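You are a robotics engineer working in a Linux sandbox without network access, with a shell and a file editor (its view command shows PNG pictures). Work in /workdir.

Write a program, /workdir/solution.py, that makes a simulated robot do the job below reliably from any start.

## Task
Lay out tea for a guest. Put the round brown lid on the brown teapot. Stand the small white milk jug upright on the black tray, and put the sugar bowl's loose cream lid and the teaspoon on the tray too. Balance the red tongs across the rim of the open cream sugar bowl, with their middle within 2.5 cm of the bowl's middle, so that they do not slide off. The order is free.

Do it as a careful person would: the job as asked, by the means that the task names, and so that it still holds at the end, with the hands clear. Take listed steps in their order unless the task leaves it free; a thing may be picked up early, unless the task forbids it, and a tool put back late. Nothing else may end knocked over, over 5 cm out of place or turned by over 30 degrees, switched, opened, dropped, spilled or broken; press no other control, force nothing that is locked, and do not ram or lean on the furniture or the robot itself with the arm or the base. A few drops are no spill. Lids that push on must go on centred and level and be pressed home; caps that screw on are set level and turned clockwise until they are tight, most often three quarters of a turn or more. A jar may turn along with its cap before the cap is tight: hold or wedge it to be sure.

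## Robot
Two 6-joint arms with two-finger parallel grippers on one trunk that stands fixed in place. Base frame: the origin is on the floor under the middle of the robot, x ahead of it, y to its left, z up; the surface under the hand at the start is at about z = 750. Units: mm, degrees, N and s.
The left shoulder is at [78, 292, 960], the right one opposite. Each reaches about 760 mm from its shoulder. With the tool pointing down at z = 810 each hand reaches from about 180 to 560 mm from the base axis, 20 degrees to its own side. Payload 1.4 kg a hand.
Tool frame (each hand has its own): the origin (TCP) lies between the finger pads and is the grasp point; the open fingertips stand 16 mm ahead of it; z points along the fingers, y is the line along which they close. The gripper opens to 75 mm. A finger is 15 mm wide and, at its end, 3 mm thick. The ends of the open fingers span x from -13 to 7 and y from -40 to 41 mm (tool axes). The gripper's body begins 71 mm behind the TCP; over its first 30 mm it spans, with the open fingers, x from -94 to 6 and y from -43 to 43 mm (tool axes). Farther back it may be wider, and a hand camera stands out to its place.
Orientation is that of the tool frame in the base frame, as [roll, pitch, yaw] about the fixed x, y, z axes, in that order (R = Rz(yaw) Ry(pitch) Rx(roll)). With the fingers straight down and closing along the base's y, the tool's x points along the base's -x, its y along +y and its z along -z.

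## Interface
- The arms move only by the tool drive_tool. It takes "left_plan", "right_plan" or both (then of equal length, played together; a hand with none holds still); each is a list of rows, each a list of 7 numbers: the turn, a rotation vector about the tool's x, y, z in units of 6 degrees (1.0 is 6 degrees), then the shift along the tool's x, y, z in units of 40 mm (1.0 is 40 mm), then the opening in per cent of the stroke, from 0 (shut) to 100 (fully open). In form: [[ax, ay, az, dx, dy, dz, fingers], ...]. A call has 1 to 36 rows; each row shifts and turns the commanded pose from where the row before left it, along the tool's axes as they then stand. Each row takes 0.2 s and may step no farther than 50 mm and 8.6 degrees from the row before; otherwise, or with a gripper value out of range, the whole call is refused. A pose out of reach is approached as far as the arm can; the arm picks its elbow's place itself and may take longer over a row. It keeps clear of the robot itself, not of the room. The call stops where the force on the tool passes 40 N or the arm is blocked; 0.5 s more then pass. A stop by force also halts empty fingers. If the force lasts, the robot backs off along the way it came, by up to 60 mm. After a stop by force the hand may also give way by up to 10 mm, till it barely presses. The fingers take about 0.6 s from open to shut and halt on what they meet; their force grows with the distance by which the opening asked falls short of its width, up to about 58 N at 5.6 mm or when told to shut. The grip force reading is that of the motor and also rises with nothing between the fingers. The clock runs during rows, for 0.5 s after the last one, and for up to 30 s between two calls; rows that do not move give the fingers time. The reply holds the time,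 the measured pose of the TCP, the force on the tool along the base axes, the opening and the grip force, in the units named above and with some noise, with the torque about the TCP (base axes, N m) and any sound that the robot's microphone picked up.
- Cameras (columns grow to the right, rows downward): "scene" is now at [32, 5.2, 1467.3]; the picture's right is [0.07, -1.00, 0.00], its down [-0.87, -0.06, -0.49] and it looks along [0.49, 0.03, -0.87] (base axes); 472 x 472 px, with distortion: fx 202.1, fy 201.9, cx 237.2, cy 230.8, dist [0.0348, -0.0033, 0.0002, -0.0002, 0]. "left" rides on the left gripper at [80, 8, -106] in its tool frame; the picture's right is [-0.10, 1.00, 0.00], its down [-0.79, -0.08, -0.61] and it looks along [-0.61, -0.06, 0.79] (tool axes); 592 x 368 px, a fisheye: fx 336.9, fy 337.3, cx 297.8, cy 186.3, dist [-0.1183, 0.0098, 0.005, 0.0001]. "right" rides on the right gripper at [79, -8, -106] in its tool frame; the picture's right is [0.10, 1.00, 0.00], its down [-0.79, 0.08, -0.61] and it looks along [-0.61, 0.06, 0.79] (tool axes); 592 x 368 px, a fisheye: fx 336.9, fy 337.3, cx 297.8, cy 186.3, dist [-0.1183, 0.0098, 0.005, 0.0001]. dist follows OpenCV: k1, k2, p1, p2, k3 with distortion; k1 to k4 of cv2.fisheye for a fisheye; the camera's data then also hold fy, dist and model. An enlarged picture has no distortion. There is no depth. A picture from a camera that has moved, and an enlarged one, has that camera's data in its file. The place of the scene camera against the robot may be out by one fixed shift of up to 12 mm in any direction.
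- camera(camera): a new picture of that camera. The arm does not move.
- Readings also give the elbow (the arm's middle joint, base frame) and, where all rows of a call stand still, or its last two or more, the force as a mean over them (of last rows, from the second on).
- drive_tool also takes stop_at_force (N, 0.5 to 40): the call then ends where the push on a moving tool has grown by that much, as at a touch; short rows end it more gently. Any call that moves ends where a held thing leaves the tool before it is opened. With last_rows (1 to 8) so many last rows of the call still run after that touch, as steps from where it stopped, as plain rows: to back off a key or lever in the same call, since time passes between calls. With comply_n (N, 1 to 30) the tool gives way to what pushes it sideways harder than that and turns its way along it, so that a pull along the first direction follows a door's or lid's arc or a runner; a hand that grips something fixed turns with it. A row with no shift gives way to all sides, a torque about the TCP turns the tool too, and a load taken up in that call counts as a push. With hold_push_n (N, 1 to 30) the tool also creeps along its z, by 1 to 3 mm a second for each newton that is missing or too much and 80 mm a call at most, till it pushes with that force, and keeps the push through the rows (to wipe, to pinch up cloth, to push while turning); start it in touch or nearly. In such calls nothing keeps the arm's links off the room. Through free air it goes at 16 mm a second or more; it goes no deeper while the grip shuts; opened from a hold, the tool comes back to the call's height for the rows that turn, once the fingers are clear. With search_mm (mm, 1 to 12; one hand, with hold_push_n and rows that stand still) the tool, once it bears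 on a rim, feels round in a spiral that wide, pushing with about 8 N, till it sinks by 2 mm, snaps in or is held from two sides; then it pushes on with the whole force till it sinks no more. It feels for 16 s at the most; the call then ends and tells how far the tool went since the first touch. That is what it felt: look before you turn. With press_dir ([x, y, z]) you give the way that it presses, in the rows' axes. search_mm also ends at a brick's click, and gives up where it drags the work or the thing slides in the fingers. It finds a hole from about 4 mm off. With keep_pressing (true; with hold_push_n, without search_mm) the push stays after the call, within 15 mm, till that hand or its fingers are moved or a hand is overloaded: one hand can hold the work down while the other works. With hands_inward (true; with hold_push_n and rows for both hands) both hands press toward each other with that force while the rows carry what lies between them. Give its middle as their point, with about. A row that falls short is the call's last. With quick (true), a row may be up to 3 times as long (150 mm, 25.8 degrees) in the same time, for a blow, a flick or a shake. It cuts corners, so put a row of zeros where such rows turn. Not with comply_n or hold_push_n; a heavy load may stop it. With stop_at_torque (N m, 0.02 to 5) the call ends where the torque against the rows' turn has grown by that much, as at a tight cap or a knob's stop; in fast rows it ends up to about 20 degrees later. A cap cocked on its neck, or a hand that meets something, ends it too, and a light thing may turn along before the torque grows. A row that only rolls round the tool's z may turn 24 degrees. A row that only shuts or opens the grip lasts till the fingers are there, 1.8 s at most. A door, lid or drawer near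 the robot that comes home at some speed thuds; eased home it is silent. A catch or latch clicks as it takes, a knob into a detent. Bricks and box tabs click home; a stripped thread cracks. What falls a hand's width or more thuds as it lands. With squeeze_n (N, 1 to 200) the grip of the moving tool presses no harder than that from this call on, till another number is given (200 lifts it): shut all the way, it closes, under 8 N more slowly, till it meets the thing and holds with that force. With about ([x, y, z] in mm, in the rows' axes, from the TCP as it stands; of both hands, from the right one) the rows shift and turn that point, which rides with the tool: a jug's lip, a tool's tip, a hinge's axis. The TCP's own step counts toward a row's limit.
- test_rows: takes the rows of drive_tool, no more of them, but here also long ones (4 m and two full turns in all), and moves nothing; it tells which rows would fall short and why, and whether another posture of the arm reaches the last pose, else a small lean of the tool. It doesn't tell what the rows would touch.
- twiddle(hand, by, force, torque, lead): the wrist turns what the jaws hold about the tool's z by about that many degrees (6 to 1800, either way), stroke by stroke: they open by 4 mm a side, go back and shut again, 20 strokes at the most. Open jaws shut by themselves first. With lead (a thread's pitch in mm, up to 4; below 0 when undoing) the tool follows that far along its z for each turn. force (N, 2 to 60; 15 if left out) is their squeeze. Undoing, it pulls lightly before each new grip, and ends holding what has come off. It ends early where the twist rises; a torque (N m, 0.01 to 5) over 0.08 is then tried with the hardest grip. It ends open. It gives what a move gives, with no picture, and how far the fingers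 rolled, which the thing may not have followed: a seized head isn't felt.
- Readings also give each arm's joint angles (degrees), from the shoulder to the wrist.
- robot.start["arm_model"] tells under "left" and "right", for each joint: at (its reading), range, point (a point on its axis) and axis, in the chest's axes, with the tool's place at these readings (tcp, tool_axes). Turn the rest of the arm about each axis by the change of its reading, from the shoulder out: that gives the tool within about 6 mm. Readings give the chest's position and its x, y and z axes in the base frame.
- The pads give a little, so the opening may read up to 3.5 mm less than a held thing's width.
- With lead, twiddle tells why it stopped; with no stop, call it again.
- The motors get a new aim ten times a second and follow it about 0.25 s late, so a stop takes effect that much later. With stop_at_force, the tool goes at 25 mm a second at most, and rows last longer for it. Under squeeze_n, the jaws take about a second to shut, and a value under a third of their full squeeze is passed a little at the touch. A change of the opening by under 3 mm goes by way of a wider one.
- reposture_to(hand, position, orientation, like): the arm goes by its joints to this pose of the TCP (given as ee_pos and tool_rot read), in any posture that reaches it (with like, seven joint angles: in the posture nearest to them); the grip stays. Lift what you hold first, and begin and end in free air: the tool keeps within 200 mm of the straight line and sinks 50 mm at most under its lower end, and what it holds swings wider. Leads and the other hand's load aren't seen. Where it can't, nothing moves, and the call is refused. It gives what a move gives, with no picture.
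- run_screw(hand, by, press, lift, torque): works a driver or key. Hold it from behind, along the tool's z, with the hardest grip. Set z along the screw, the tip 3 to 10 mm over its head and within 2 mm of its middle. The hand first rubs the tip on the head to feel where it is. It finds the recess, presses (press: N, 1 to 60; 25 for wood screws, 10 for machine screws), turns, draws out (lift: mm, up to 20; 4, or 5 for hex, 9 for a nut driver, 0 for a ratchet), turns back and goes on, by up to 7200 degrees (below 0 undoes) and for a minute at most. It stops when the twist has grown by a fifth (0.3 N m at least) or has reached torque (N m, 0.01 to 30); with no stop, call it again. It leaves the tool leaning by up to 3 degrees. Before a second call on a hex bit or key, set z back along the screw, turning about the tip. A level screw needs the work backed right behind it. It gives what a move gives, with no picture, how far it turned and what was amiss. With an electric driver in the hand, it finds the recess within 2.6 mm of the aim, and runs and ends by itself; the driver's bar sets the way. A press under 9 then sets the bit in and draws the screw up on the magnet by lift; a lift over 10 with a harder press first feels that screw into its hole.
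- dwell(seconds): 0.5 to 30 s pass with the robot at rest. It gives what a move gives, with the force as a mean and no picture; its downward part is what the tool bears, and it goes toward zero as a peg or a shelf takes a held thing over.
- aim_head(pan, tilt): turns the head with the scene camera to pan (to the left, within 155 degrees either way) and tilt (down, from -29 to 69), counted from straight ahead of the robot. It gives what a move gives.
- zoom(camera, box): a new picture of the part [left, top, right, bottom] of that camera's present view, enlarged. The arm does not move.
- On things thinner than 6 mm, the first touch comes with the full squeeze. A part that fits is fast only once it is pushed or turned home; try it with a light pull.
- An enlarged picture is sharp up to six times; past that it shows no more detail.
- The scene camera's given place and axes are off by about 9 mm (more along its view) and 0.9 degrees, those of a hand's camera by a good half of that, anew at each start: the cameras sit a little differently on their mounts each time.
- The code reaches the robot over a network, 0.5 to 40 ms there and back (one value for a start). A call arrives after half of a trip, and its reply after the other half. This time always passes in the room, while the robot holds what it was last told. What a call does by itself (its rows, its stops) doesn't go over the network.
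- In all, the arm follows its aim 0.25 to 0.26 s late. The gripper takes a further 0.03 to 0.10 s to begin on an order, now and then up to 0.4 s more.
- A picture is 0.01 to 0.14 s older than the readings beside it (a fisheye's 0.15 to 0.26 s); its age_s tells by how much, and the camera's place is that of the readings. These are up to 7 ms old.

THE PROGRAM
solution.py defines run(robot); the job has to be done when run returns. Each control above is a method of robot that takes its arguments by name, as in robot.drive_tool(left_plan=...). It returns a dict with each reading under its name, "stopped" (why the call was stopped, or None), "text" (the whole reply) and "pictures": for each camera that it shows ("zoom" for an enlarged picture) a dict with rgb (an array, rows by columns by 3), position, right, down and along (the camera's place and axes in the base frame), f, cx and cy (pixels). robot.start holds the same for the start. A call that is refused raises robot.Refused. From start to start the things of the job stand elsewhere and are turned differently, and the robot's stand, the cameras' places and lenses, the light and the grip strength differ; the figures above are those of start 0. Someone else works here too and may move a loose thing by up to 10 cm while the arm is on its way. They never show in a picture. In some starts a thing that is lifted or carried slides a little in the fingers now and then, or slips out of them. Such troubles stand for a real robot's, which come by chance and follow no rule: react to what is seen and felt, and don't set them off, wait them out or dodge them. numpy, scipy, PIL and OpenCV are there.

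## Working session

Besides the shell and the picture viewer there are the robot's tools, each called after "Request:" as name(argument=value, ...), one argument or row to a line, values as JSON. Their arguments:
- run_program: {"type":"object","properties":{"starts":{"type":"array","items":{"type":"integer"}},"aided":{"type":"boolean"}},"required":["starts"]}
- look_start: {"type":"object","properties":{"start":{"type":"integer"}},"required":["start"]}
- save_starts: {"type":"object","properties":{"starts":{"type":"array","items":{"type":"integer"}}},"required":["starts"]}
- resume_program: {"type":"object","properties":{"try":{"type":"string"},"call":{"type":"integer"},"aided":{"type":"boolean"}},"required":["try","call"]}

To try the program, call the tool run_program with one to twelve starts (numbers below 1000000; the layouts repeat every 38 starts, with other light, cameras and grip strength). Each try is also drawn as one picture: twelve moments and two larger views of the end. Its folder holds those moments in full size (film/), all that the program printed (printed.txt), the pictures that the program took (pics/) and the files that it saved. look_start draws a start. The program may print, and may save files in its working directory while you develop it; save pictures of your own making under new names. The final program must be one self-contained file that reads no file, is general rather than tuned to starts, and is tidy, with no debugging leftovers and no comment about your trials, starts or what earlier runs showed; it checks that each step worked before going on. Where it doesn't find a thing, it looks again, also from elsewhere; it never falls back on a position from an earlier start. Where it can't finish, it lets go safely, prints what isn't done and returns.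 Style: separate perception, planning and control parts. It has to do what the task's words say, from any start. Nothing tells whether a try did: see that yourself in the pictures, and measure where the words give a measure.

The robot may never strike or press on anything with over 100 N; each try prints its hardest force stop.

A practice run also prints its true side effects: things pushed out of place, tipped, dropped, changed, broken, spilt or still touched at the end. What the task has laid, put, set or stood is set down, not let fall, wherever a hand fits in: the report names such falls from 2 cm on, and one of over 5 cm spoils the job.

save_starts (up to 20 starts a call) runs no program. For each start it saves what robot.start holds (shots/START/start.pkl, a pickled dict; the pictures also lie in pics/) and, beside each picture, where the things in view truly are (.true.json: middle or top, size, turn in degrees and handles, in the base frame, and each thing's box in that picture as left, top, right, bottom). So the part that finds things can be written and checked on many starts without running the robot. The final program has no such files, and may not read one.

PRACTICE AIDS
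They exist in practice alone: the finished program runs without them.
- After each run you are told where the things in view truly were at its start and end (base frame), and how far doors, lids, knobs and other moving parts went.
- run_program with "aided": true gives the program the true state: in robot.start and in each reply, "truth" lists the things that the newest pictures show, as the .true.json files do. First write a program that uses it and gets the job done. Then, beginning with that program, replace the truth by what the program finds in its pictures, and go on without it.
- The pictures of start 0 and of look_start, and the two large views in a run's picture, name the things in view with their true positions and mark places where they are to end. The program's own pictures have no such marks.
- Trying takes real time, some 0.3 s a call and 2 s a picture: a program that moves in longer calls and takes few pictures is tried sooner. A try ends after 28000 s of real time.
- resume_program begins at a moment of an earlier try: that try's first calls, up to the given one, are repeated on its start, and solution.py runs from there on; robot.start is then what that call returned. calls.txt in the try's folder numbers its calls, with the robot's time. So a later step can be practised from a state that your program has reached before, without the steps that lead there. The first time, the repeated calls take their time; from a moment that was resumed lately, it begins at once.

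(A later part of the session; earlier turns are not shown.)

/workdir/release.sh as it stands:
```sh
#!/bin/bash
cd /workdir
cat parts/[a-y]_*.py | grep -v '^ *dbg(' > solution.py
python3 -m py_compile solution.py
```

```bash
cd /workdir; cat parts/h_control.py; cat dev/lib.py dev/f.sh dev/sum.py dev/t65.py dev/rec.py
```

```text
# ======================================================================================
# Control
# ======================================================================================

class Setback(Exception):
    """A step did not go as planned; the desk is to be looked at afresh."""


class Motors:
    """Turns paths into drive rows and keeps track of what each hand was last told; poses are motor readings."""

    def __init__(self, robot):
        self.robot = robot
        self.state = robot.start
        self.aim = {hand: self.reading(hand) for hand in HANDS}
        self.opening = dict.fromkeys(HANDS, FULL_GAP)

    def reading(self, hand):
        R = Rotation.from_euler('xyz', self.state[hand + '_tool_rot'], degrees=True).as_matrix()
        return Pose(vec(*self.state[hand + '_ee_pos']), R)

    def gap(self, hand):
        return self.state[hand + '_finger_gap']

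    def give(self, hand):
        """How far the hand is from its command."""
        return self.reading(hand).p - self.aim[hand].p

    def row(self, change, opening):
        return [*(rotvec_of(change.R) / 6).tolist(), *(change.p / 40).tolist(), 100 * min(opening / FULL_GAP, 1.0)]

    def rows(self, hand, path, step):
        rows, now = [], self.aim[hand]
        for goal in path:
            count = max(np.linalg.norm(goal.p - now.p) / step, now.angle_to(goal) / min(7.5, step / 3), 1)
            for left in range(int(np.ceil(count)), 0, -1):
                after = now.toward(goal, 1 / left)
                rows.append(self.row(now.inverse() @ after, self.opening[hand]))
                now = after
        return rows

    def drive(self, paths, step=40.0, **options):
        """Move hands through poses, at most `step` mm a row. True if nothing cut the move short."""
        plans = {hand: self.rows(hand, path, step) for hand, path in paths.items()}
        length = max(map(len, plans.values()))
        for hand, rows in plans.items():
            rows += [self.row(STILL, self.opening[hand])] * (length - len(rows))
        for first in range(0, length, 36):
            self.state = self.robot.drive_tool(**{hand + '_plan': rows[first:first + 36]
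                                                  for hand, rows in plans.items()}, **options)
            if self.state['stopped'] or 'short by' in self.state['text']:
                dbg('      stop:', self.state['stopped'] or self.state['text'][self.state['text'].index('short by') - 100:][:250])
                self.aim.update({hand: self.reading(hand) for hand in paths})
                return False
        self.aim.update({hand: path[-1] for hand, path in paths.items()})
        return True

    def shut(self, hand, force):
        self.opening[hand] = 0.0
        self.drive({hand: [self.aim[hand]]}, squeeze_n=force)

    def open(self, hand, gap):
        """Open the fingers gently, so that a springy thing doesn't jump."""
        gaps = np.r_[np.linspace(self.gap(hand) + 4, gap, 5), gap]
        self.opening[hand] = gap
        self.state = self.robot.drive_tool(**{hand + '_plan': [self.row(STILL, float(g)) for g in gaps]})

    def wait(self):
        self.state = self.robot.dwell(seconds=0.5)


# How far friction alone may hold a sinking hand above its command.
FREE_GIVE = 12.0
PARKED = {'left': Pose(vec(220, 480, 1000), pointing(45, 0)), 'right': Pose(vec(220, -480, 1000), pointing(-45, 0))}


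class Arm:
    """One arm, moved in true coordinates. `load` names the thing it holds, and `held` is its pose in tool axes."""

    def __init__(self, motors, hand):
        self.motors, self.hand = motors, hand
        self.model = ArmModel(hand)
        self.load = self.held = None

    def where(self):
        return self.model.true(self.motors.reading(self.hand))

    def drive(self, path, step, **options):
        whole = self.motors.drive({self.hand: path}, step, **options)
        self.check_load()
        return whole

    def check_load(self):
        if self.load:
            name, (least, most) = self.load, GRIPS[self.load].held
            if not least < self.motors.gap(self.hand) < most:
                self.load = None
                raise Setback('the fingers do not hold the %s' % name)

    def follow(self, path, step):
        """Move through poses, allowing for as much sag as the arm has now."""
        sag = max(-self.motors.give(self.hand)[2], 0) * bool(self.load)
        if not self.drive([self.model.reading_for(pose).shifted(sag * UP) for pose in path], step):
            raise Setback('the %s arm was stopped' % self.hand)

    def swing(self, reading):
        """Go round the shoulder to a pose, high above the things."""
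        p, R = sweep(self.hand, self.motors.aim[self.hand], reading, 0, 7)
        self.drive([Pose(*pose) for pose in zip(p[1:], R[1:])], 40)

    def travel(self, goal, things):
        """Move the empty hand to a place over a pose; where its reach allows, higher than anything may stand."""
        for solids in (np.r_[obstacles(things), ANYWHERE], obstacles(things)):
            if way := route(self.hand, self.where(), goal, hand_points(FULL_GAP), solids, 35):
                return self.follow(way[1][:-1:2], 45)
        raise Setback('there is no way for the %s hand' % self.hand)

    def withdraw(self, things):
        try:
            self.travel(self.model.true(PARKED[self.hand]), things)
        except Setback:
            now = self.motors.reading(self.hand)
            inward = unit(level(SHOULDERS[self.hand] - now.p))
            self.drive([now.shifted(max(950 - now.p[2], 0) * (UP + 0.4 * inward))], 20)
            self.swing(PARKED[self.hand])

    def nudge(self, want, down, gain=0.7):
        """One small step down that also steers towards a reading. Returns how far the hand sank."""
        now, aim = self.motors.reading(self.hand), self.motors.aim[self.hand]
        dbg('    nudge', want.p - now.p, now.p - aim.p, down, self.motors.state[self.hand + '_wrist_force'])
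        twist = turn(0.7 * gain * rotvec_of(want.R @ now.R.T))
        step = Pose(aim.p + gain * level(want.p - now.p) - down * UP, twist @ aim.R)
        if span(aim.p - now.p) > 25 or not self.drive([step], 15):
            raise Setback('the %s hand met something' % self.hand)
        return now.p[2] - self.motors.reading(self.hand).p[2]

    def approach(self, goal, tolerance, step):
        """Get over a pose and to its height in small steps, making up for the joints' give as it shows.

        The joints are soft, so a touch shows as the hand falling behind its command.
        """
        want, behind = self.model.reading_for(goal), -6.0
        for _ in range(30):
            miss = self.motors.reading(self.hand).p - want.p
            stuck = behind > 11 and self.motors.give(self.hand)[2] > FREE_GIVE
            if stuck or (span(miss) < tolerance and -3 < miss[2] < 1.5 * tolerance):
                break
            down = np.clip(0.8 * miss[2], -step, step * (span(miss) < 2 * tolerance + 1))
            sunk = self.nudge(want, down)
            behind = 0.0 if sunk > down / 2 > 1 else behind + down - sunk
        if np.linalg.norm(self.motors.reading(self.hand).p - want.p) > 2 * tolerance + 5:
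            raise Setback('the %s hand could not get there' % self.hand)

    def creep(self, goal, step=4.0, deepest=18.0):
        """Lower the hand, steered over a pose, till it bears lightly on something. Returns its height over the pose.

        Friction too holds the hand back for a moment, so it has to fall further behind where no touch is expected.
        """
        want, behind = self.model.reading_for(goal), -6.0
        for _ in range(40):
            above, give = self.motors.reading(self.hand).p[2] - want.p[2], self.motors.give(self.hand)
            touches = behind > 4 if above < 5 else behind > 9 and give[2] > FREE_GIVE
            if touches or span(give) > 16 or above < -deepest:
                break
            sunk = self.nudge(want, step, 0.7 * (behind < 4))
            behind = 0.0 if sunk > step / 2 else behind + step - sunk
        return self.where().p[2] - goal.p[2]

    def relax(self):
        """Stop pressing, without moving."""
        now, aim = self.motors.reading(self.hand), self.motors.aim[self.hand]
        self.drive([Pose(vec(*now.p[:2], max(aim.p[2], now.p[2])), aim.R)], 15)

    def rise(self, by):
        """Go straight up: steered at first, while the joints' friction turns round and things are still near."""
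        goal = self.where().shifted(by * UP)
        with suppress(Setback):
            self.approach(self.where().shifted(min(by, 24) * UP), 4, 7)
        self.drive([self.motors.aim[self.hand].shifted(max(goal.p[2] - self.where().p[2], 0) * UP)], 15)

    def grasp(self, name, pose):
        self.held = gripped(name, self.where(), pose)
        self.motors.shut(self.hand, 30)
        dbg('gap', self.motors.gap(self.hand))
        self.load = name
        self.check_load()

    def let_go(self):
        self.relax()
        gap, self.load = GRIPS[self.load].gap, None
        self.motors.open(self.hand, gap)


# Middles and half widths of the enlarged pictures that cover the desk.
TILES = [(310, y, 215) for y in (-390, -90, 210, 510)] + [(640, y, 225) for y in (-300, 0, 280, 540)]
DESK_AREA = (178, 900), (-560, 720)


class Cameras:
    """Takes pictures and turns them into views from where the cameras truly are."""

    def __init__(self, robot, motors):
        self.robot, self.motors = robot, motors
        self.head = np.zeros(6)
        self.mounts = {hand: motors.reading(hand).inverse() @ View(robot.start['pictures'][hand]).pose
                       for hand in HANDS}

    def desk(self):
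        """A plan view of the whole desk from the head."""
        whole = View(self.robot.camera(camera='scene')['pictures']['scene'])
        views, size = [whole], vec(*whole.rgb.shape[1::-1])
        for x, y, half in TILES:
            half *= whole.focal[0] / np.linalg.norm(vec(x, y, DESK) - whole.pose.p)
            middle = np.clip(whole.project(vec(x, y, DESK)), half + 1, size - half - 1)
            box = np.r_[middle - half, middle + half].tolist()
            views.append(View(self.robot.zoom(camera='scene', box=box)['pictures']['zoom']))
            match_exposure(views[-1], whole)
        camera = corrected(whole.pose, self.head)
        return plan_view([view.seen_from(camera) for view in views], camera.p, *DESK_AREA)

    def raw_look(self, hand):
        self.motors.wait()
        return Look(hand, self.motors.reading(hand), View(self.robot.camera(camera=hand)['pictures'][hand]))

    def look(self, arm):
        look = self.raw_look(arm.hand)
        hide_gripper(look.view, arm.model.mount, self.motors.gap(arm.hand))
        return look.view.seen_from(arm.model.camera(look.reading))


def in_tool_axes(view, arm):
    return view.seen_from(arm.where().inverse() @ view.pose)
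import os,sys,glob,pickle,time,json
sys.path.insert(0,'/workdir/dev')
for _f in sorted(glob.glob('/workdir/parts/[a-y]_*.py')): exec(compile(open(_f).read(),_f,'exec'))
from truth import truth as _truth
def truth(s): return _truth(s%38)
np.set_printoptions(precision=2,suppress=True,linewidth=170)
def load(run): return pickle.load(open(f'/workdir/runs/{run}/log.pkl','rb'))
def pic(d): return View(next(iter(d['pictures'].values())))
def u8(im): return np.ascontiguousarray(np.clip(im,0,255).astype(np.uint8))
def draw(im,uv,s=1,col=(0,255,0),r=14):
    for u in np.atleast_2d(uv):
        if np.all(np.abs(u)<1e4): cv2.circle(im,tuple(int(k) for k in np.round(((u+.5)*s-.5)*16)),r,col,-1,cv2.LINE_AA,4)
def save(name,ims,n):
    ims=[u8(i if i.ndim==3 else np.dstack([i]*3)) for i in ims]; h=max(i.shape[0] for i in ims); w=max(i.shape[1] for i in ims)
    ims=[np.pad(i,((0,h-i.shape[0]),(0,w-i.shape[1]),(0,0))) for i in ims]
    ims+=[ims[0]*0]*(-len(ims)%n)
    cv2.imwrite('/workdir/v/'+name+'.png',np.vstack([np.hstack(ims[i:i+n]) for i in range(0,len(ims),n)])[:,:,::-1])
S9=[49,51,53,57,65,69,70,71,72,73,74]
def dbg(*a):
    if os.environ.get("D"): print(*[round(float(x),3) if isinstance(x,(float,np.floating)) else x for x in a],end=" ")
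from replay import replay
def views(run,kind):
    L=load(run)
    for o in replay(run):
        if o['kind']!=kind: continue
        o=dict(o); o['things']={n:Pose(*p) for n,p in o['things'].items()}
        if kind=='hand':
            v=pic(L[o['i']][1]); hide_gripper(v,Pose(*o['mount']),o['gap']); o['view']=v.seen_from(Pose(*o['pose'])); o['tool']=Pose(*o['tool'])
        else:
            ov=pic(L[o['i']][1]); T=[pic(d) for t,d in L[o['i']+1:o['i']+9]]
            for t in T: match_exposure(t,ov)
            cam=corrected(ov.pose,o['head']); o['view']=plan_view([v.seen_from(cam) for v in T+[ov]],cam.p,*DESK_AREA)
        yield o
def seats(f='seat'):
    for d in pickle.load(open('/tmp/'+f+'.pkl','rb')):
        p,R=d['pose']; v=View(dict(rgb=d['rgb'],position=p,right=R[:,0],down=R[:,1],along=R[:,2],f=d['focal'][0],fy=d['focal'][1],cx=d['centre'][0],cy=d['centre'][1],dist=d['dist'],model='fisheye')); v.valid=d['valid']
        yield dict(d,view=v,tool=Pose(*d['tool']),held=Pose(*d['held']),pot=Pose(*d['pot']))
def plans():
    for d in pickle.load(open('/tmp/plans.pkl','rb')):
        v=View(dict(rgb=d['rgb'],position=d['eye'],right=[0,-1,0],down=[-1,0,0],along=[0,0,-1],f=d['focal'][0],cx=d['centre'][0],cy=d['centre'][1])); v.valid=d['valid']
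        yield dict(d,view=v,things={n:Pose(*p) for n,p in d['things'].items()})
#!/bin/bash
# f.sh run from to [pattern to drop]
awk -v a=$2 -v b=$3 '$1+0>=a && $1+0<=b' /workdir/runs/$1/dbg.txt | grep -v -E "${4:-nudge| miss |creep|survey|mount|calib|   tongs 0|   spoon [01]}" | cut -c1-${W:-170}
"""one line per run: final truth checks"""
import sys,glob,pickle,numpy as np,re
for d in sorted(glob.glob('/workdir/runs/%s_*'%sys.argv[1])):
    t=open(d+'/dbg.txt').read()
    f=lambda pat:' '.join(re.findall(pat,t))
    print(d[14:],'| lid',f(r'lid above (\S+)'),'| touch',f(r'touch (\S+)'),'| check',f(r'check lid (\S+ \S+)'),'| minloc',min(re.findall(r'locate [a-z ]+ ([\d.]+)',t) or ['']),'| spoon',f(r'  spoon (\S+)'),'|',f(r'(?m)^(\d+) \S+ (?:SETBACK|      stop)'))
from lib import *
ims=[]
for spec in sys.argv[1:]:
    run,idx,x,y=spec.split(':'); idx=int(idx)
    P=[o for o in pickle.load(open(f'/workdir/runs/{run}/views.pkl','rb')) if o['kind']=='plan' and o['i']>idx]
    for o in views(run,'plan'):
        if o['i']!=P[0]['i']: continue
        v=o['view']; c=v.project(vec(float(x),float(y),775)).astype(int); im=u8((v.rgb/255)**.7*255)
        im=np.pad(im,((150,150),(150,150),(0,0)))[c[1]:c[1]+300,c[0]:c[0]+300].copy(); cv2.putText(im,run[9:]+' '+str(o['i']),(5,20),0,.6,(0,255,255)); ims.append(im)
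save('a',ims,4)


import pickle, time, traceback
class Rec:
    def __init__(s, robot):
        s._r = robot; s.start = robot.start; s.Refused = robot.Refused; s.log = [('start', s._clean(robot.start))]; s.f = open('dbg.txt', 'w'); s.t = 0; s.last = {}; s.potyaw = 0
    def _clean(s, r):
        d = {k: v for k, v in r.items() if k != 'pictures'}; d['pictures'] = {k: dict(v) for k, v in r.get('pictures', {}).items()}; return d
    def tr(s, d):
        T = {t['name']: t for t in d.get('truth') or [] if 'centre' in t and 'yaw' in t}
        for n, t in T.items():
            if n not in SHAPES: continue
            now = np.r_[t['centre'], t.get('tilt') or 0]
            if n in s.last and np.abs(now - s.last[n]).max() > (0.5 if n == 'teapot lid' else 1.5):
                extra = now[:3] - vec(*s.last['teapot'][:2], 0) - 2.8 * heading(s.potyaw) if n == 'teapot lid' and 'teapot' in s.last and now[2] > 830 else ''
                print('%d        TRUE' % len(s.log), n, now, t['yaw'], extra, file=s.f, flush=True)
            if n not in s.last or np.abs(now - s.last[n]).max() > (0.5 if n == 'teapot lid' else 1.5): s.last[n] = now
            if n == 'teapot': s.potyaw = t['yaw']
    def __getattr__(s, name):
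        def call(**kw):
            r = getattr(s._r, name)(**kw); d = s._clean(r); d['args'] = kw; s.tr(d); s.log.append((name, d)); s.t = r.get('time_s', s.t); return r
        return call
REC = None
def dbg(*a):
    np.set_printoptions(precision=2, suppress=True, linewidth=200)
    print('%d %.1f' % (len(REC.log) - 1, REC.t), *[round(float(x), 2) if isinstance(x, (float, np.floating)) else x for x in a], file=REC.f, flush=True)
_run = run
OUT = []; _J = []; _pp = lambda p: (p.p, p.R)
_init, _look, _desk = Job.__init__, Cameras.look, Cameras.desk
def _init2(j, r): _init(j, r); _J.append(j)
def _things(): return {n: _pp(p) for n, p in _J[-1].things.items()} if _J else {}
def _look2(c, arm):
    v = _look(c, arm); OUT.append(dict(i=len(REC.log) - 1, kind='hand', hand=arm.hand, pose=_pp(v.pose), tool=_pp(arm.where()), mount=_pp(arm.model.mount), gap=c.motors.gap(arm.hand), things=_things(), truth=REC.log[-1][1].get('truth'), load=arm.load, held=arm.held and _pp(arm.held))); return v
def _desk2(c):
    i = len(REC.log); v = _desk(c); OUT.append(dict(i=i, kind='plan', head=c.head.copy(), things=_things(), truth=REC.log[i][1].get('truth'))); return v
Job.__init__, Cameras.look, Cameras.desk = _init2, _look2, _desk2
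def run(robot):
    global REC
    REC = Rec(robot)
    try: _run(REC)
    except Exception:
        dbg(traceback.format_exc()); print('CRASH', traceback.format_exc()[-300:])
    finally:
        pickle.dump(REC.log, open('log.pkl', 'wb')); pickle.dump(OUT, open('views.pkl', 'wb'))
```

```bash
cd /workdir; ./release.sh; wc solution.py; grep -n "dbg\|truth" solution.py; awk 'length>120' solution.py | wc -l
```

```text
 2036 11778 94592 solution.py
0
```

Request:
run_program(
  starts=[120,121,122,123,124,125,126,127,128,129,130,131],
)

```text
start 120: the program ran to its end; ended at 368 s after 384 calls; force stops 0; side effects: none; picture: runs/026_start120/film.png
truly, at the start (base frame, mm): teapot lid middle [548.0, 118.0, 770.0], turned 102.0 degrees; teapot middle [603.0, 380.0, 797.0], turned -94.0 degrees; milk jug middle [558.0, -60.0, 800.0], turned 0.0 degrees; tea tray top [340.0, -292.0, 755.0], turned 94.0 degrees; sugar bowl lid middle [661.0, 59.0, 768.0], turned -20.0 degrees; teaspoon middle [451.0, 78.0, 757.0], turned -68.0 degrees; tongs middle [471.0, 301.0, 765.0], turned -90.0 degrees; sugar bowl middle [313.0, 125.0, 782.0], turned 150.0 degrees; leather tray middle [340.0, -292.0, 761.0], turned 94.0 degrees; top desk drawer middle [459.0, 80.0, 613.0], slid to 0.0 (shut 0.0, open 360.0)
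truly, at the end (base frame, mm): teapot lid middle [601.0, 376.0, 854.0], turned 131.0 degrees; teapot middle [603.0, 380.0, 797.0], turned -94.0 degrees; milk jug middle [372.0, -378.0, 805.0], turned -21.0 degrees; tea tray top [340.0, -293.0, 755.0], turned 94.0 degrees; sugar bowl lid middle [317.0, -212.0, 773.0], turned -61.0 degrees; teaspoon middle [350.0, -313.0, 762.0], turned 180.0 degrees; tongs middle [316.0, 128.0, 824.0], turned -35.0 degrees; sugar bowl middle [313.0, 125.0, 782.0], turned 150.0 degrees; leather tray middle [340.0, -293.0, 761.0], turned 94.0 degrees; tea bag middle [547.0, -510.0, 760.0]
truly, parts that move: top desk drawer slides from 0 (shut) to 360 (open) mm: 0 at the start, 0 to 0 on the way, 0 at the end; kettle lid turns from 0 (shut) to 80 (open) degrees: 0 at the start, 0 to 0 on the way, 0 at the end; kettle switch turns from 0 (shut) to 14 (open) degrees: 0 at the start, 0 to 0 on the way, 0 at the end; kettle lid button slides from 0 (shut) to 3 (open) mm: -0 at the start, -0 to -0 on the way, -0 at the end; desk light switch rocker turns from -7 (shut) to 7 (open) degrees: 7 at the start, 7 to 7 on the way, 7 at the end; earbud case lid turns from 0 (shut) to 100 (open) degrees: -0 at the start, -0 to -0 on the way, -0 at the end; middle desk drawer slides from 0 (shut) to 360 (open) mm: 0 at the start, 0 to 0 on the way, 0 at the end
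Tea is laid out.

start 121: the program ran to its end; ended at 382 s after 394 calls; force stops 0; side effects: none; picture: runs/026_start121/film.png
truly, at the start (base frame, mm): teapot lid middle [502.0, 160.0, 770.0], turned -60.0 degrees; teapot middle [590.0, 328.0, 797.0], turned -176.0 degrees; milk jug middle [586.0, -112.0, 800.0], turned 93.0 degrees; tea tray top [350.0, -253.0, 755.0], turned -82.0 degrees; sugar bowl lid middle [623.0, 120.0, 768.0], turned 124.0 degrees; teaspoon middle [314.0, -35.0, 757.0], turned -2.0 degrees; tongs middle [343.0, 251.0, 765.0], turned -90.0 degrees; sugar bowl middle [292.0, 64.0, 782.0], turned 113.0 degrees; leather tray middle [350.0, -253.0, 761.0], turned -82.0 degrees; top desk drawer middle [459.0, 30.0, 613.0], slid to 0.0 (shut 0.0, open 360.0); mobile phone middle [613.0, 529.0, 755.0], turned -84.0 degrees
truly, at the end (base frame, mm): teapot lid middle [588.0, 329.0, 854.0], turned -40.0 degrees; teapot middle [590.0, 328.0, 797.0], turned -176.0 degrees; milk jug middle [385.0, -347.0, 805.0], turned 26.0 degrees; tea tray top [350.0, -253.0, 755.0], turned -82.0 degrees; sugar bowl lid middle [323.0, -179.0, 773.0], turned 79.0 degrees; teaspoon middle [352.0, -275.0, 762.0], turned 3.0 degrees; tongs middle [297.0, 68.0, 824.0], turned -57.0 degrees; sugar bowl middle [292.0, 64.0, 782.0], turned 113.0 degrees; leather tray middle [350.0, -253.0, 761.0], turned -82.0 degrees; tea bag middle [547.0, -560.0, 760.0]
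truly, parts that move: top desk drawer slides from 0 (shut) to 360 (open) mm: 0 at the start, 0 to 0 on the way, 0 at the end; kettle lid turns from 0 (shut) to 80 (open) degrees: 0 at the start, 0 to 0 on the way, 0 at the end; kettle lid button slides from 0 (shut) to 3 (open) mm: -0 at the start, -0 to -0 on the way, -0 at the end; kettle switch turns from 0 (shut) to 14 (open) degrees: 0 at the start, 0 to 0 on the way, 0 at the end; desk light switch rocker turns from -7 (shut) to 7 (open) degrees: 7 at the start, 7 to 7 on the way, 7 at the end; earbud case lid turns from 0 (shut) to 100 (open) degrees: -0 at the start, -0 to -0 on the way, -0 at the end; middle desk drawer slides from 0 (shut) to 360 (open) mm: 0 at the start, 0 to 0 on the way, 0 at the end
Moving the milk jug: the fingers do not hold the milk jug.
Tea is laid out.

start 122: the program ran to its end; ended at 344 s after 358 calls; force stops 0; side effects: none; picture: runs/026_start122/film.png
truly, at the start (base frame, mm): teapot lid middle [510.0, 230.0, 770.0], turned -90.0 degrees; teapot middle [577.0, 383.0, 797.0], turned -8.0 degrees; milk jug middle [524.0, -26.0, 800.0], turned 137.0 degrees; tea tray top [410.0, -270.0, 755.0], turned -90.0 degrees; sugar bowl lid middle [563.0, 126.0, 768.0], turned 35.0 degrees; teaspoon middle [310.0, 97.0, 757.0], turned -8.0 degrees; tongs middle [354.0, 441.0, 765.0], turned -90.0 degrees; sugar bowl middle [311.0, 226.0, 782.0], turned 149.0 degrees; leather tray middle [410.0, -270.0, 761.0], turned -90.0 degrees; top desk drawer middle [459.0, 80.0, 613.0], slid to 0.0 (shut 0.0, open 360.0)
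truly, at the end (base frame, mm): teapot lid middle [582.0, 385.0, 854.0], turned -53.0 degrees; teapot middle [577.0, 383.0, 797.0], turned -8.0 degrees; milk jug middle [414.0, -347.0, 805.0], turned 173.0 degrees; tea tray top [410.0, -270.0, 755.0], turned -90.0 degrees; sugar bowl lid middle [373.0, -192.0, 773.0], turned -4.0 degrees; teaspoon middle [427.0, -271.0, 762.0], turned 26.0 degrees; tongs middle [305.0, 220.0, 824.0], turned 165.0 degrees; sugar bowl middle [311.0, 226.0, 782.0], turned 149.0 degrees; leather tray middle [410.0, -270.0, 761.0], turned -90.0 degrees; tea bag middle [547.0, -510.0, 760.0]
truly, parts that move: top desk drawer slides from 0 (shut) to 360 (open) mm: 0 at the start, 0 to 0 on the way, 0 at the end; kettle lid turns from 0 (shut) to 80 (open) degrees: 0 at the start, 0 to 0 on the way, 0 at the end; kettle switch turns from 0 (shut) to 14 (open) degrees: 0 at the start, 0 to 0 on the way, 0 at the end; desk light switch rocker turns from -7 (shut) to 7 (open) degrees: 7 at the start, 7 to 7 on the way, 7 at the end; kettle lid button slides from 0 (shut) to 3 (open) mm: -0 at the start, -0 to -0 on the way, -0 at the end; earbud case lid turns from 0 (shut) to 100 (open) degrees: -0 at the start, -0 to -0 on the way, -0 at the end; middle desk drawer slides from 0 (shut) to 360 (open) mm: 0 at the start, 0 to 0 on the way, 0 at the end
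Tea is laid out.

start 123: the program ran to its end; ended at 374 s after 409 calls; force stops 0; side effects: none; picture: runs/026_start123/film.png
truly, at the start (base frame, mm): teapot lid middle [540.0, 182.0, 770.0], turned -170.0 degrees; teapot middle [491.0, 370.0, 797.0], turned 79.0 degrees; milk jug middle [520.0, -45.0, 800.0], turned 0.0 degrees; tea tray top [360.0, -270.0, 755.0], turned -90.0 degrees; sugar bowl lid middle [533.0, 70.0, 768.0], turned 97.0 degrees; teaspoon middle [263.0, -32.0, 757.0], turned -24.0 degrees; tongs middle [357.0, 326.0, 765.0], turned -90.0 degrees; sugar bowl middle [345.0, 115.0, 782.0], turned 41.0 degrees; leather tray middle [360.0, -270.0, 761.0], turned -90.0 degrees; top desk drawer middle [409.0, 80.0, 613.0], slid to 0.0 (shut 0.0, open 360.0); cleaning cloth middle [645.0, -261.0, 755.0], its own corners [[497.0, -212.0, 751.0], [633.0, -395.0, 751.0], [776.0, -320.0, 754.0], [644.0, -142.0, 773.0]], 66% lying open; stoneware cup middle [719.0, 187.0, 785.0], turned 111.0 degrees; stoneware cup middle [719.0, 275.0, 785.0], turned 44.0 degrees
truly, at the end (base frame, mm): teapot lid middle [493.0, 374.0, 854.0], turned 176.0 degrees; teapot middle [491.0, 370.0, 797.0], turned 79.0 degrees; milk jug middle [391.0, -356.0, 805.0], turned -42.0 degrees; tea tray top [360.0, -270.0, 755.0], turned -90.0 degrees; sugar bowl lid middle [321.0, -188.0, 773.0], turned 73.0 degrees; teaspoon middle [364.0, -269.0, 762.0], turned -148.0 degrees; tongs middle [337.0, 113.0, 824.0], turned 148.0 degrees; sugar bowl middle [345.0, 115.0, 782.0], turned 41.0 degrees; leather tray middle [360.0, -270.0, 761.0], turned -90.0 degrees; tea bag middle [497.0, -510.0, 760.0]; tea bag middle [560.0, -508.0,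 760.0]; bamboo dish middle [560.0, -508.0, 757.0], turned -89.0 degrees; mobile phone middle [563.0, 579.0, 755.0], turned -84.0 degrees
truly, parts that move: top desk drawer slides from 0 (shut) to 360 (open) mm: 0 at the start, 0 to 0 on the way, 0 at the end; kettle lid turns from 0 (shut) to 80 (open) degrees: 0 at the start, 0 to 0 on the way, 0 at the end; kettle switch turns from 0 (shut) to 14 (open) degrees: 0 at the start, 0 to 0 on the way, 0 at the end; desk light switch rocker turns from -7 (shut) to 7 (open) degrees: 7 at the start, 7 to 7 on the way, 7 at the end; kettle lid button slides from 0 (shut) to 3 (open) mm: -0 at the start, -0 to -0 on the way, -0 at the end; earbud case lid turns from 0 (shut) to 100 (open) degrees: -0 at the start, -0 to -0 on the way, -0 at the end; middle desk drawer slides from 0 (shut) to 360 (open) mm: 0 at the start, 0 to 0 on the way, 0 at the end
Moving the teapot lid: the fingers do not hold the teapot lid.
Tea is laid out.

start 124: the program ran to its end; ended at 355 s after 369 calls; force stops 0; side effects: none; picture: runs/026_start124/film.png
truly, at the start (base frame, mm): teapot lid middle [576.0, 179.0, 770.0], turned 115.0 degrees; teapot middle [577.0, 350.0, 797.0], turned 0.0 degrees; milk jug middle [538.0, -68.0, 800.0], turned 94.0 degrees; tea tray top [332.0, -256.0, 755.0], turned 97.0 degrees; sugar bowl lid middle [535.0, 68.0, 768.0], turned -79.0 degrees; teaspoon middle [404.0, 21.0, 757.0], turned 93.0 degrees; tongs middle [379.0, 464.0, 765.0], turned -90.0 degrees; sugar bowl middle [312.0, 206.0, 782.0], turned 9.0 degrees; leather tray middle [332.0, -256.0, 761.0], turned 97.0 degrees; top desk drawer middle [409.0, 80.0, 613.0], slid to 0.0 (shut 0.0, open 360.0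); stoneware cup middle [719.0, 187.0, 785.0], turned 111.0 degrees; stoneware cup middle [719.0, 275.0, 785.0], turned 44.0 degrees; kettle lid middle [763.0, 76.0, 896.0], turned to 0.0 degrees (shut 0.0, open 80.0)
truly, at the end (base frame, mm): teapot lid middle [580.0, 351.0, 854.0], turned 134.0 degrees; teapot middle [577.0, 350.0, 797.0], turned 0.0 degrees; milk jug middle [355.0, -328.0, 805.0], turned 12.0 degrees; tea tray top [332.0, -256.0, 755.0], turned 97.0 degrees; sugar bowl lid middle [306.0, -181.0, 773.0], turned -115.0 degrees; teaspoon middle [333.0, -273.0, 762.0], turned 5.0 degrees; tongs middle [304.0, 203.0, 824.0], turned 161.0 degrees; sugar bowl middle [312.0, 206.0, 782.0], turned 9.0 degrees; leather tray middle [332.0, -256.0, 761.0], turned 97.0 degrees; tea bag middle [497.0, -510.0, 760.0]; tea bag middle [560.0, -508.0, 760.0]; bamboo dish middle [560.0, -508.0, 757.0], turned -89.0 degrees; mobile phone middle [563.0, 579.0, 755.0], turned -84.0 degrees
truly, parts that move: top desk drawer slides from 0 (shut) to 360 (open) mm: 0 at the start, 0 to 0 on the way, 0 at the end; kettle lid turns from 0 (shut) to 80 (open) degrees: 0 at the start, 0 to 0 on the way, 0 at the end; kettle lid button slides from 0 (shut) to 3 (open) mm: -0 at the start, -0 to -0 on the way, -0 at the end; kettle switch turns from 0 (shut) to 14 (open) degrees: 0 at the start, 0 to 0 on the way, 0 at the end; desk light switch rocker turns from -7 (shut) to 7 (open) degrees: 7 at the start, 7 to 7 on the way, 7 at the end; earbud case lid turns from 0 (shut) to 100 (open) degrees: -0 at the start, -0 to -0 on the way, -0 at the end; middle desk drawer slides from 0 (shut) to 360 (open) mm: 0 at the start, 0 to 0 on the way, 0 at the end
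Tea is laid out.

start 125: the program ran to its end; ended at 355 s after 363 calls; force stops 0; side effects: none; picture: runs/026_start125/film.png
truly, at the start (base frame, mm): teapot lid middle [560.0, 196.0, 770.0], turned 8.0 degrees; teapot middle [577.0, 350.0, 797.0], turned 0.0 degrees; milk jug middle [562.0, -59.0, 800.0], turned -14.0 degrees; tea tray top [290.0, -322.0, 755.0], turned 88.0 degrees; sugar bowl lid middle [552.0, 86.0, 768.0], turned 95.0 degrees; teaspoon middle [247.0, 47.0, 757.0], turned -49.0 degrees; tongs middle [394.0, 277.0, 765.0], turned -90.0 degrees; sugar bowl middle [417.0, 127.0, 782.0], turned 173.0 degrees; leather tray middle [290.0, -322.0, 761.0], turned 88.0 degrees; mobile phone middle [563.0, 579.0, 755.0], turned -84.0 degrees; top desk drawer middle [409.0, 80.0, 613.0], slid to 0.0 (shut 0.0, open 360.0)
truly, at the end (base frame, mm): teapot lid middle [581.0, 349.0, 854.0], turned 25.0 degrees; teapot middle [577.0, 350.0, 797.0], turned 0.0 degrees; milk jug middle [322.0, -417.0, 805.0], turned 30.0 degrees; tea tray top [290.0, -322.0, 755.0], turned 88.0 degrees; sugar bowl lid middle [261.0, -246.0, 773.0], turned 78.0 degrees; teaspoon middle [311.0, -328.0, 762.0], turned -139.0 degrees; tongs middle [410.0, 123.0, 824.0], turned 155.0 degrees; sugar bowl middle [417.0, 127.0, 782.0], turned 173.0 degrees; leather tray middle [290.0, -322.0, 761.0], turned 88.0 degrees; tea bag middle [497.0, -510.0, 760.0]; tea bag middle [560.0, -508.0, 760.0]; bamboo dish middle [560.0, -508.0, 757.0], turned -89.0 degrees; mobile phone middle [563.0, 579.0, 755.0], turned -84.0 degrees
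truly, parts that move: top desk drawer slides from 0 (shut) to 360 (open) mm: 0 at the start, 0 to 0 on the way, 0 at the end; kettle lid turns from 0 (shut) to 80 (open) degrees: 0 at the start, 0 to 0 on the way, 0 at the end; kettle switch turns from 0 (shut) to 14 (open) degrees: 0 at the start, 0 to 0 on the way, 0 at the end; kettle lid button slides from 0 (shut) to 3 (open) mm: -0 at the start, -0 to -0 on the way, -0 at the end; desk light switch rocker turns from -7 (shut) to 7 (open) degrees: 7 at the start, 7 to 7 on the way, 7 at the end; earbud case lid turns from 0 (shut) to 100 (open) degrees: -0 at the start, -0 to -0 on the way, -0 at the end; middle desk drawer slides from 0 (shut) to 360 (open) mm: 0 at the start, 0 to 0 on the way, 0 at the end
Tea is laid out.

start 126: the program ran to its end; ended at 438 s after 471 calls; force stops 0; side effects: none; picture: runs/026_start126/film.png
truly, at the start (base frame, mm): teapot lid middle [512.0, 322.0, 770.0], turned -48.0 degrees; teapot middle [704.0, 439.0, 797.0], turned -6.0 degrees; milk jug middle [545.0, -44.0, 800.0], turned -2.0 degrees; tea tray top [410.0, -270.0, 755.0], turned -90.0 degrees; sugar bowl lid middle [643.0, 61.0, 768.0], turned -82.0 degrees; teaspoon middle [336.0, -37.0, 757.0], turned 144.0 degrees; tongs middle [372.0, 368.0, 765.0], turned -90.0 degrees; sugar bowl middle [327.0, 174.0, 782.0], turned 158.0 degrees; leather tray middle [410.0, -270.0, 761.0], turned -90.0 degrees; top desk drawer middle [459.0, 80.0, 613.0], slid to 0.0 (shut 0.0, open 360.0); mobile phone middle [613.0, 579.0, 755.0], turned -84.0 degrees
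truly, at the end (base frame, mm): teapot lid middle [705.0, 439.0, 854.0], turned -36.0 degrees; teapot middle [704.0, 439.0, 797.0], turned -6.0 degrees; milk jug middle [429.0, -352.0, 805.0], turned -18.0 degrees; tea tray top [410.0, -270.0, 755.0], turned -90.0 degrees; sugar bowl lid middle [381.0, -167.0, 773.0], turned -99.0 degrees; teaspoon middle [412.0, -249.0, 762.0], turned -172.0 degrees; tongs middle [333.0, 177.0, 824.0], turned -25.0 degrees; sugar bowl middle [327.0, 174.0, 782.0], turned 158.0 degrees; leather tray middle [410.0, -270.0, 761.0], turned -90.0 degrees; tea bag middle [547.0, -510.0, 760.0]
truly, parts that move: top desk drawer slides from 0 (shut) to 360 (open) mm: 0 at the start, 0 to 0 on the way, 0 at the end; kettle lid turns from 0 (shut) to 80 (open) degrees: 0 at the start, 0 to 0 on the way, 0 at the end; kettle switch turns from 0 (shut) to 14 (open) degrees: 0 at the start, 0 to 0 on the way, 0 at the end; desk light switch rocker turns from -7 (shut) to 7 (open) degrees: 7 at the start, 7 to 7 on the way, 7 at the end; kettle lid button slides from 0 (shut) to 3 (open) mm: -0 at the start, -0 to -0 on the way, -0 at the end; middle desk drawer slides from 0 (shut) to 360 (open) mm: 0 at the start, 0 to 0 on the way, 0 at the end; earbud case lid turns from 0 (shut) to 100 (open) degrees: -0 at the start, -0 to -0 on the way, -0 at the end
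Moving the sugar bowl lid: the hand camera does not find the sugar bowl lid.
The teapot lid did not stay in place.
Moving the teapot lid: the hand camera does not find the teapot lid.
Tea is laid out.

start 127: the program ran to its end; ended at 353 s after 375 calls; force stops 0; side effects: none; picture: runs/026_start127/film.png
truly, at the start (base frame, mm): teapot lid middle [522.0, 265.0, 770.0], turned -161.0 degrees; teapot middle [643.0, 306.0, 797.0], turned 90.0 degrees; milk jug middle [608.0, -60.0, 800.0], turned -47.0 degrees; tea tray top [410.0, -320.0, 755.0], turned -90.0 degrees; sugar bowl lid middle [645.0, 116.0, 768.0], turned -139.0 degrees; teaspoon middle [410.0, -54.0, 757.0], turned -100.0 degrees; tongs middle [444.0, 329.0, 765.0], turned -90.0 degrees; sugar bowl middle [391.0, 135.0, 782.0], turned -16.0 degrees; leather tray middle [410.0, -320.0, 761.0], turned -90.0 degrees; top desk drawer middle [459.0, 30.0, 613.0], slid to 0.0 (shut 0.0, open 360.0)
truly, at the end (base frame, mm): teapot lid middle [644.0, 310.0, 854.0], turned -155.0 degrees; teapot middle [643.0, 306.0, 797.0], turned 90.0 degrees; milk jug middle [435.0, -413.0, 805.0], turned -40.0 degrees; tea tray top [410.0, -320.0, 755.0], turned -90.0 degrees; sugar bowl lid middle [384.0, -243.0, 773.0], turned 178.0 degrees; teaspoon middle [417.0, -339.0, 762.0], turned 173.0 degrees; tongs middle [384.0, 132.0, 824.0], turned 152.0 degrees; sugar bowl middle [391.0, 135.0, 782.0], turned -16.0 degrees; leather tray middle [410.0, -320.0, 761.0], turned -90.0 degrees; tea bag middle [547.0, -560.0, 760.0]
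truly, parts that move: top desk drawer slides from 0 (shut) to 360 (open) mm: 0 at the start, 0 to 0 on the way, 0 at the end; kettle lid turns from 0 (shut) to 80 (open) degrees: 0 at the start, 0 to 0 on the way, 0 at the end; kettle switch turns from 0 (shut) to 14 (open) degrees: 0 at the start, 0 to 0 on the way, 0 at the end; desk light switch rocker turns from -7 (shut) to 7 (open) degrees: 7 at the start, 7 to 7 on the way, 7 at the end; kettle lid button slides from 0 (shut) to 3 (open) mm: -0 at the start, -0 to -0 on the way, -0 at the end; earbud case lid turns from 0 (shut) to 100 (open) degrees: -0 at the start, -0 to -0 on the way, -0 at the end; middle desk drawer slides from 0 (shut) to 360 (open) mm: 0 at the start, 0 to 0 on the way, 0 at the end
Tea is laid out.

start 128: the program ran to its end; ended at 350 s after 366 calls; force stops 0; side effects: none; picture: runs/026_start128/film.png
truly, at the start (base frame, mm): teapot lid middle [617.0, 255.0, 770.0], turned -20.0 degrees; teapot middle [633.0, 432.0, 797.0], turned 86.0 degrees; milk jug middle [572.0, -1.0, 800.0], turned -7.0 degrees; tea tray top [410.0, -220.0, 755.0], turned -90.0 degrees; sugar bowl lid middle [520.0, 143.0, 768.0], turned -76.0 degrees; teaspoon middle [369.0, -4.0, 757.0], turned -18.0 degrees; tongs middle [389.0, 379.0, 765.0], turned -90.0 degrees; sugar bowl middle [357.0, 185.0, 782.0], turned -68.0 degrees; leather tray middle [410.0, -220.0, 761.0], turned -90.0 degrees; top desk drawer middle [459.0, 130.0, 613.0], slid to 0.0 (shut 0.0, open 360.0)
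truly, at the end (base frame, mm): teapot lid middle [633.0, 436.0, 854.0], turned -2.0 degrees; teapot middle [633.0, 432.0, 797.0], turned 86.0 degrees; milk jug middle [444.0, -312.0, 805.0], turned -41.0 degrees; tea tray top [410.0, -220.0, 755.0], turned -90.0 degrees; sugar bowl lid middle [379.0, -144.0, 773.0], turned -112.0 degrees; teaspoon middle [429.0, -219.0, 762.0], turned 34.0 degrees; tongs middle [350.0, 181.0, 824.0], turned 158.0 degrees; sugar bowl middle [357.0, 185.0, 782.0], turned -68.0 degrees; leather tray middle [410.0, -220.0, 761.0], turned -90.0 degrees; tea bag middle [547.0, -460.0, 760.0]
truly, parts that move: top desk drawer slides from 0 (shut) to 360 (open) mm: 0 at the start, 0 to 0 on the way, 0 at the end; kettle lid turns from 0 (shut) to 80 (open) degrees: 0 at the start, 0 to 0 on the way, 0 at the end; kettle switch turns from 0 (shut) to 14 (open) degrees: 0 at the start, 0 to 0 on the way, 0 at the end; desk light switch rocker turns from -7 (shut) to 7 (open) degrees: 7 at the start, 7 to 7 on the way, 7 at the end; kettle lid button slides from 0 (shut) to 3 (open) mm: -0 at the start, -0 to -0 on the way, -0 at the end; earbud case lid turns from 0 (shut) to 100 (open) degrees: -0 at the start, -0 to -0 on the way, -0 at the end; middle desk drawer slides from 0 (shut) to 360 (open) mm: 0 at the start, 0 to 0 on the way, 0 at the end
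Tea is laid out.

start 129: the program ran to its end; ended at 408 s after 442 calls; force stops 0; side effects: none; picture: runs/026_start129/film.png
truly, at the start (base frame, mm): teapot lid middle [665.0, 198.0, 770.0], turned -1.0 degrees; teapot middle [582.0, 364.0, 797.0], turned 24.0 degrees; milk jug middle [676.0, 44.0, 800.0], turned -58.0 degrees; tea tray top [404.0, -222.0, 755.0], turned -92.0 degrees; sugar bowl lid middle [548.0, 103.0, 768.0], turned -5.0 degrees; teaspoon middle [372.0, -6.0, 757.0], turned 9.0 degrees; tongs middle [411.0, 440.0, 765.0], turned -90.0 degrees; sugar bowl middle [355.0, 156.0, 782.0], turned -51.0 degrees; leather tray middle [404.0, -222.0, 761.0], turned -92.0 degrees; top desk drawer middle [509.0, 80.0, 613.0], slid to 0.0 (shut 0.0, open 360.0)
truly, at the end (base frame, mm): teapot lid middle [583.0, 366.0, 854.0], turned 16.0 degrees; teapot middle [582.0, 364.0, 797.0], turned 24.0 degrees; milk jug middle [435.0, -309.0, 805.0], turned -44.0 degrees; tea tray top [404.0, -222.0, 755.0], turned -92.0 degrees; sugar bowl lid middle [371.0, -141.0, 773.0], turned -28.0 degrees; teaspoon middle [420.0, -219.0, 762.0], turned 35.0 degrees; tongs middle [344.0, 155.0, 824.0], turned 155.0 degrees; sugar bowl middle [355.0, 156.0, 782.0], turned -51.0 degrees; leather tray middle [404.0, -222.0, 761.0], turned -92.0 degrees
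truly, parts that move: top desk drawer slides from 0 (shut) to 360 (open) mm: 0 at the start, 0 to 0 on the way, 0 at the end; kettle lid turns from 0 (shut) to 80 (open) degrees: 0 at the start, 0 to 0 on the way, 0 at the end; desk light switch rocker turns from -7 (shut) to 7 (open) degrees: 7 at the start, 7 to 7 on the way, 7 at the end; kettle lid button slides from 0 (shut) to 3 (open) mm: -0 at the start, -0 to -0 on the way, -0 at the end; kettle switch turns from 0 (shut) to 14 (open) degrees: 0 at the start, 0 to 0 on the way, 0 at the end; earbud case lid turns from 0 (shut) to 100 (open) degrees: -0 at the start, -0 to -0 on the way, -0 at the end; middle desk drawer slides from 0 (shut) to 360 (open) mm: 0 at the start, 0 to 0 on the way, 0 at the end
Tea is laid out.

start 130: the program ran to its end; ended at 354 s after 373 calls; force stops 0; side effects: none; picture: runs/026_start130/film.png
truly, at the start (base frame, mm): teapot lid middle [629.0, 251.0, 770.0], turned 94.0 degrees; teapot middle [677.0, 400.0, 797.0], turned 0.0 degrees; milk jug middle [663.0, -42.0, 800.0], turned 176.0 degrees; tea tray top [430.0, -178.0, 755.0], turned -75.0 degrees; sugar bowl lid middle [636.0, 74.0, 768.0], turned -26.0 degrees; teaspoon middle [405.0, 71.0, 757.0], turned -14.0 degrees; tongs middle [508.0, 385.0, 765.0], turned -90.0 degrees; sugar bowl middle [448.0, 232.0, 782.0], turned -109.0 degrees; leather tray middle [430.0, -178.0, 761.0], turned -75.0 degrees; top desk drawer middle [509.0, 130.0, 613.0], slid to 0.0 (shut 0.0, open 360.0)
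truly, at the end (base frame, mm): teapot lid middle [632.0, 249.0, 770.0], turned 94.0 degrees; teapot middle [746.0, 449.0, 797.0], turned -6.0 degrees; milk jug middle [443.0, -252.0, 805.0], turned 179.0 degrees; tea tray top [430.0, -178.0, 755.0], turned -75.0 degrees; sugar bowl lid middle [414.0, -106.0, 773.0], turned -54.0 degrees; teaspoon middle [443.0, -196.0, 762.0], turned 13.0 degrees; tongs middle [448.0, 236.0, 824.0], turned -10.0 degrees; sugar bowl middle [448.0, 232.0, 782.0], turned -109.0 degrees; leather tray middle [430.0, -178.0, 761.0], turned -75.0 degrees; tea bag middle [597.0, -460.0, 760.0]
truly, parts that move: top desk drawer slides from 0 (shut) to 360 (open) mm: 0 at the start, 0 to 0 on the way, 0 at the end; kettle lid turns from 0 (shut) to 80 (open) degrees: 0 at the start, 0 to 0 on the way, 0 at the end; kettle lid button slides from 0 (shut) to 3 (open) mm: -0 at the start, -0 to -0 on the way, -0 at the end; kettle switch turns from 0 (shut) to 14 (open) degrees: 0 at the start, 0 to 0 on the way, 0 at the end; earbud case lid turns from 0 (shut) to 100 (open) degrees: -0 at the start, -0 to -0 on the way, -0 at the end; middle desk drawer slides from 0 (shut) to 360 (open) mm: 0 at the start, 0 to 0 on the way, 0 at the end
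Moving the teapot lid: the teapot is not where it was.
Not done: the lid is not on the teapot.

start 131: the program ran to its end; ended at 348 s after 369 calls; force stops 0; side effects: none; picture: runs/026_start131/film.png
truly, at the start (base frame, mm): teapot lid middle [575.0, 227.0, 770.0], turned -176.0 degrees; teapot middle [677.0, 350.0, 797.0], turned 0.0 degrees; milk jug middle [608.0, -60.0, 800.0], turned 0.0 degrees; tea tray top [402.0, -271.0, 755.0], turned 85.0 degrees; sugar bowl lid middle [591.0, 34.0, 768.0], turned 85.0 degrees; teaspoon middle [461.0, 38.0, 757.0], turned 6.0 degrees; tongs middle [389.0, 338.0, 765.0], turned -90.0 degrees; sugar bowl middle [454.0, 131.0, 782.0], turned 162.0 degrees; leather tray middle [402.0, -271.0, 761.0], turned 85.0 degrees
truly, at the end (base frame, mm): teapot lid middle [682.0, 351.0, 854.0], turned -163.0 degrees; teapot middle [677.0, 350.0, 797.0], turned 0.0 degrees; milk jug middle [433.0, -366.0, 805.0], turned -46.0 degrees; tea tray top [402.0, -271.0, 755.0], turned 85.0 degrees; sugar bowl lid middle [374.0, -193.0, 773.0], turned 24.0 degrees; teaspoon middle [404.0, -292.0, 762.0], turned 1.0 degrees; tongs middle [446.0, 129.0, 824.0], turned 157.0 degrees; sugar bowl middle [454.0, 131.0, 782.0], turned 162.0 degrees; leather tray middle [402.0, -271.0, 761.0], turned 85.0 degrees; tea bag middle [597.0, -510.0, 760.0]
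truly, parts that move: top desk drawer slides from 0 (shut) to 360 (open) mm: 0 at the start, 0 to 0 on the way, 0 at the end; kettle lid turns from 0 (shut) to 80 (open) degrees: 0 at the start, 0 to 0 on the way, 0 at the end; kettle switch turns from 0 (shut) to 14 (open) degrees: 0 at the start, 0 to 0 on the way, 0 at the end; kettle lid button slides from 0 (shut) to 3 (open) mm: -0 at the start, -0 to -0 on the way, -0 at the end; earbud case lid turns from 0 (shut) to 100 (open) degrees: -0 at the start, -0 to -0 on the way, -0 at the end; middle desk drawer slides from 0 (shut) to 360 (open) mm: 0 at the start, 0 to 0 on the way, 0 at the end
Tea is laid out.
```

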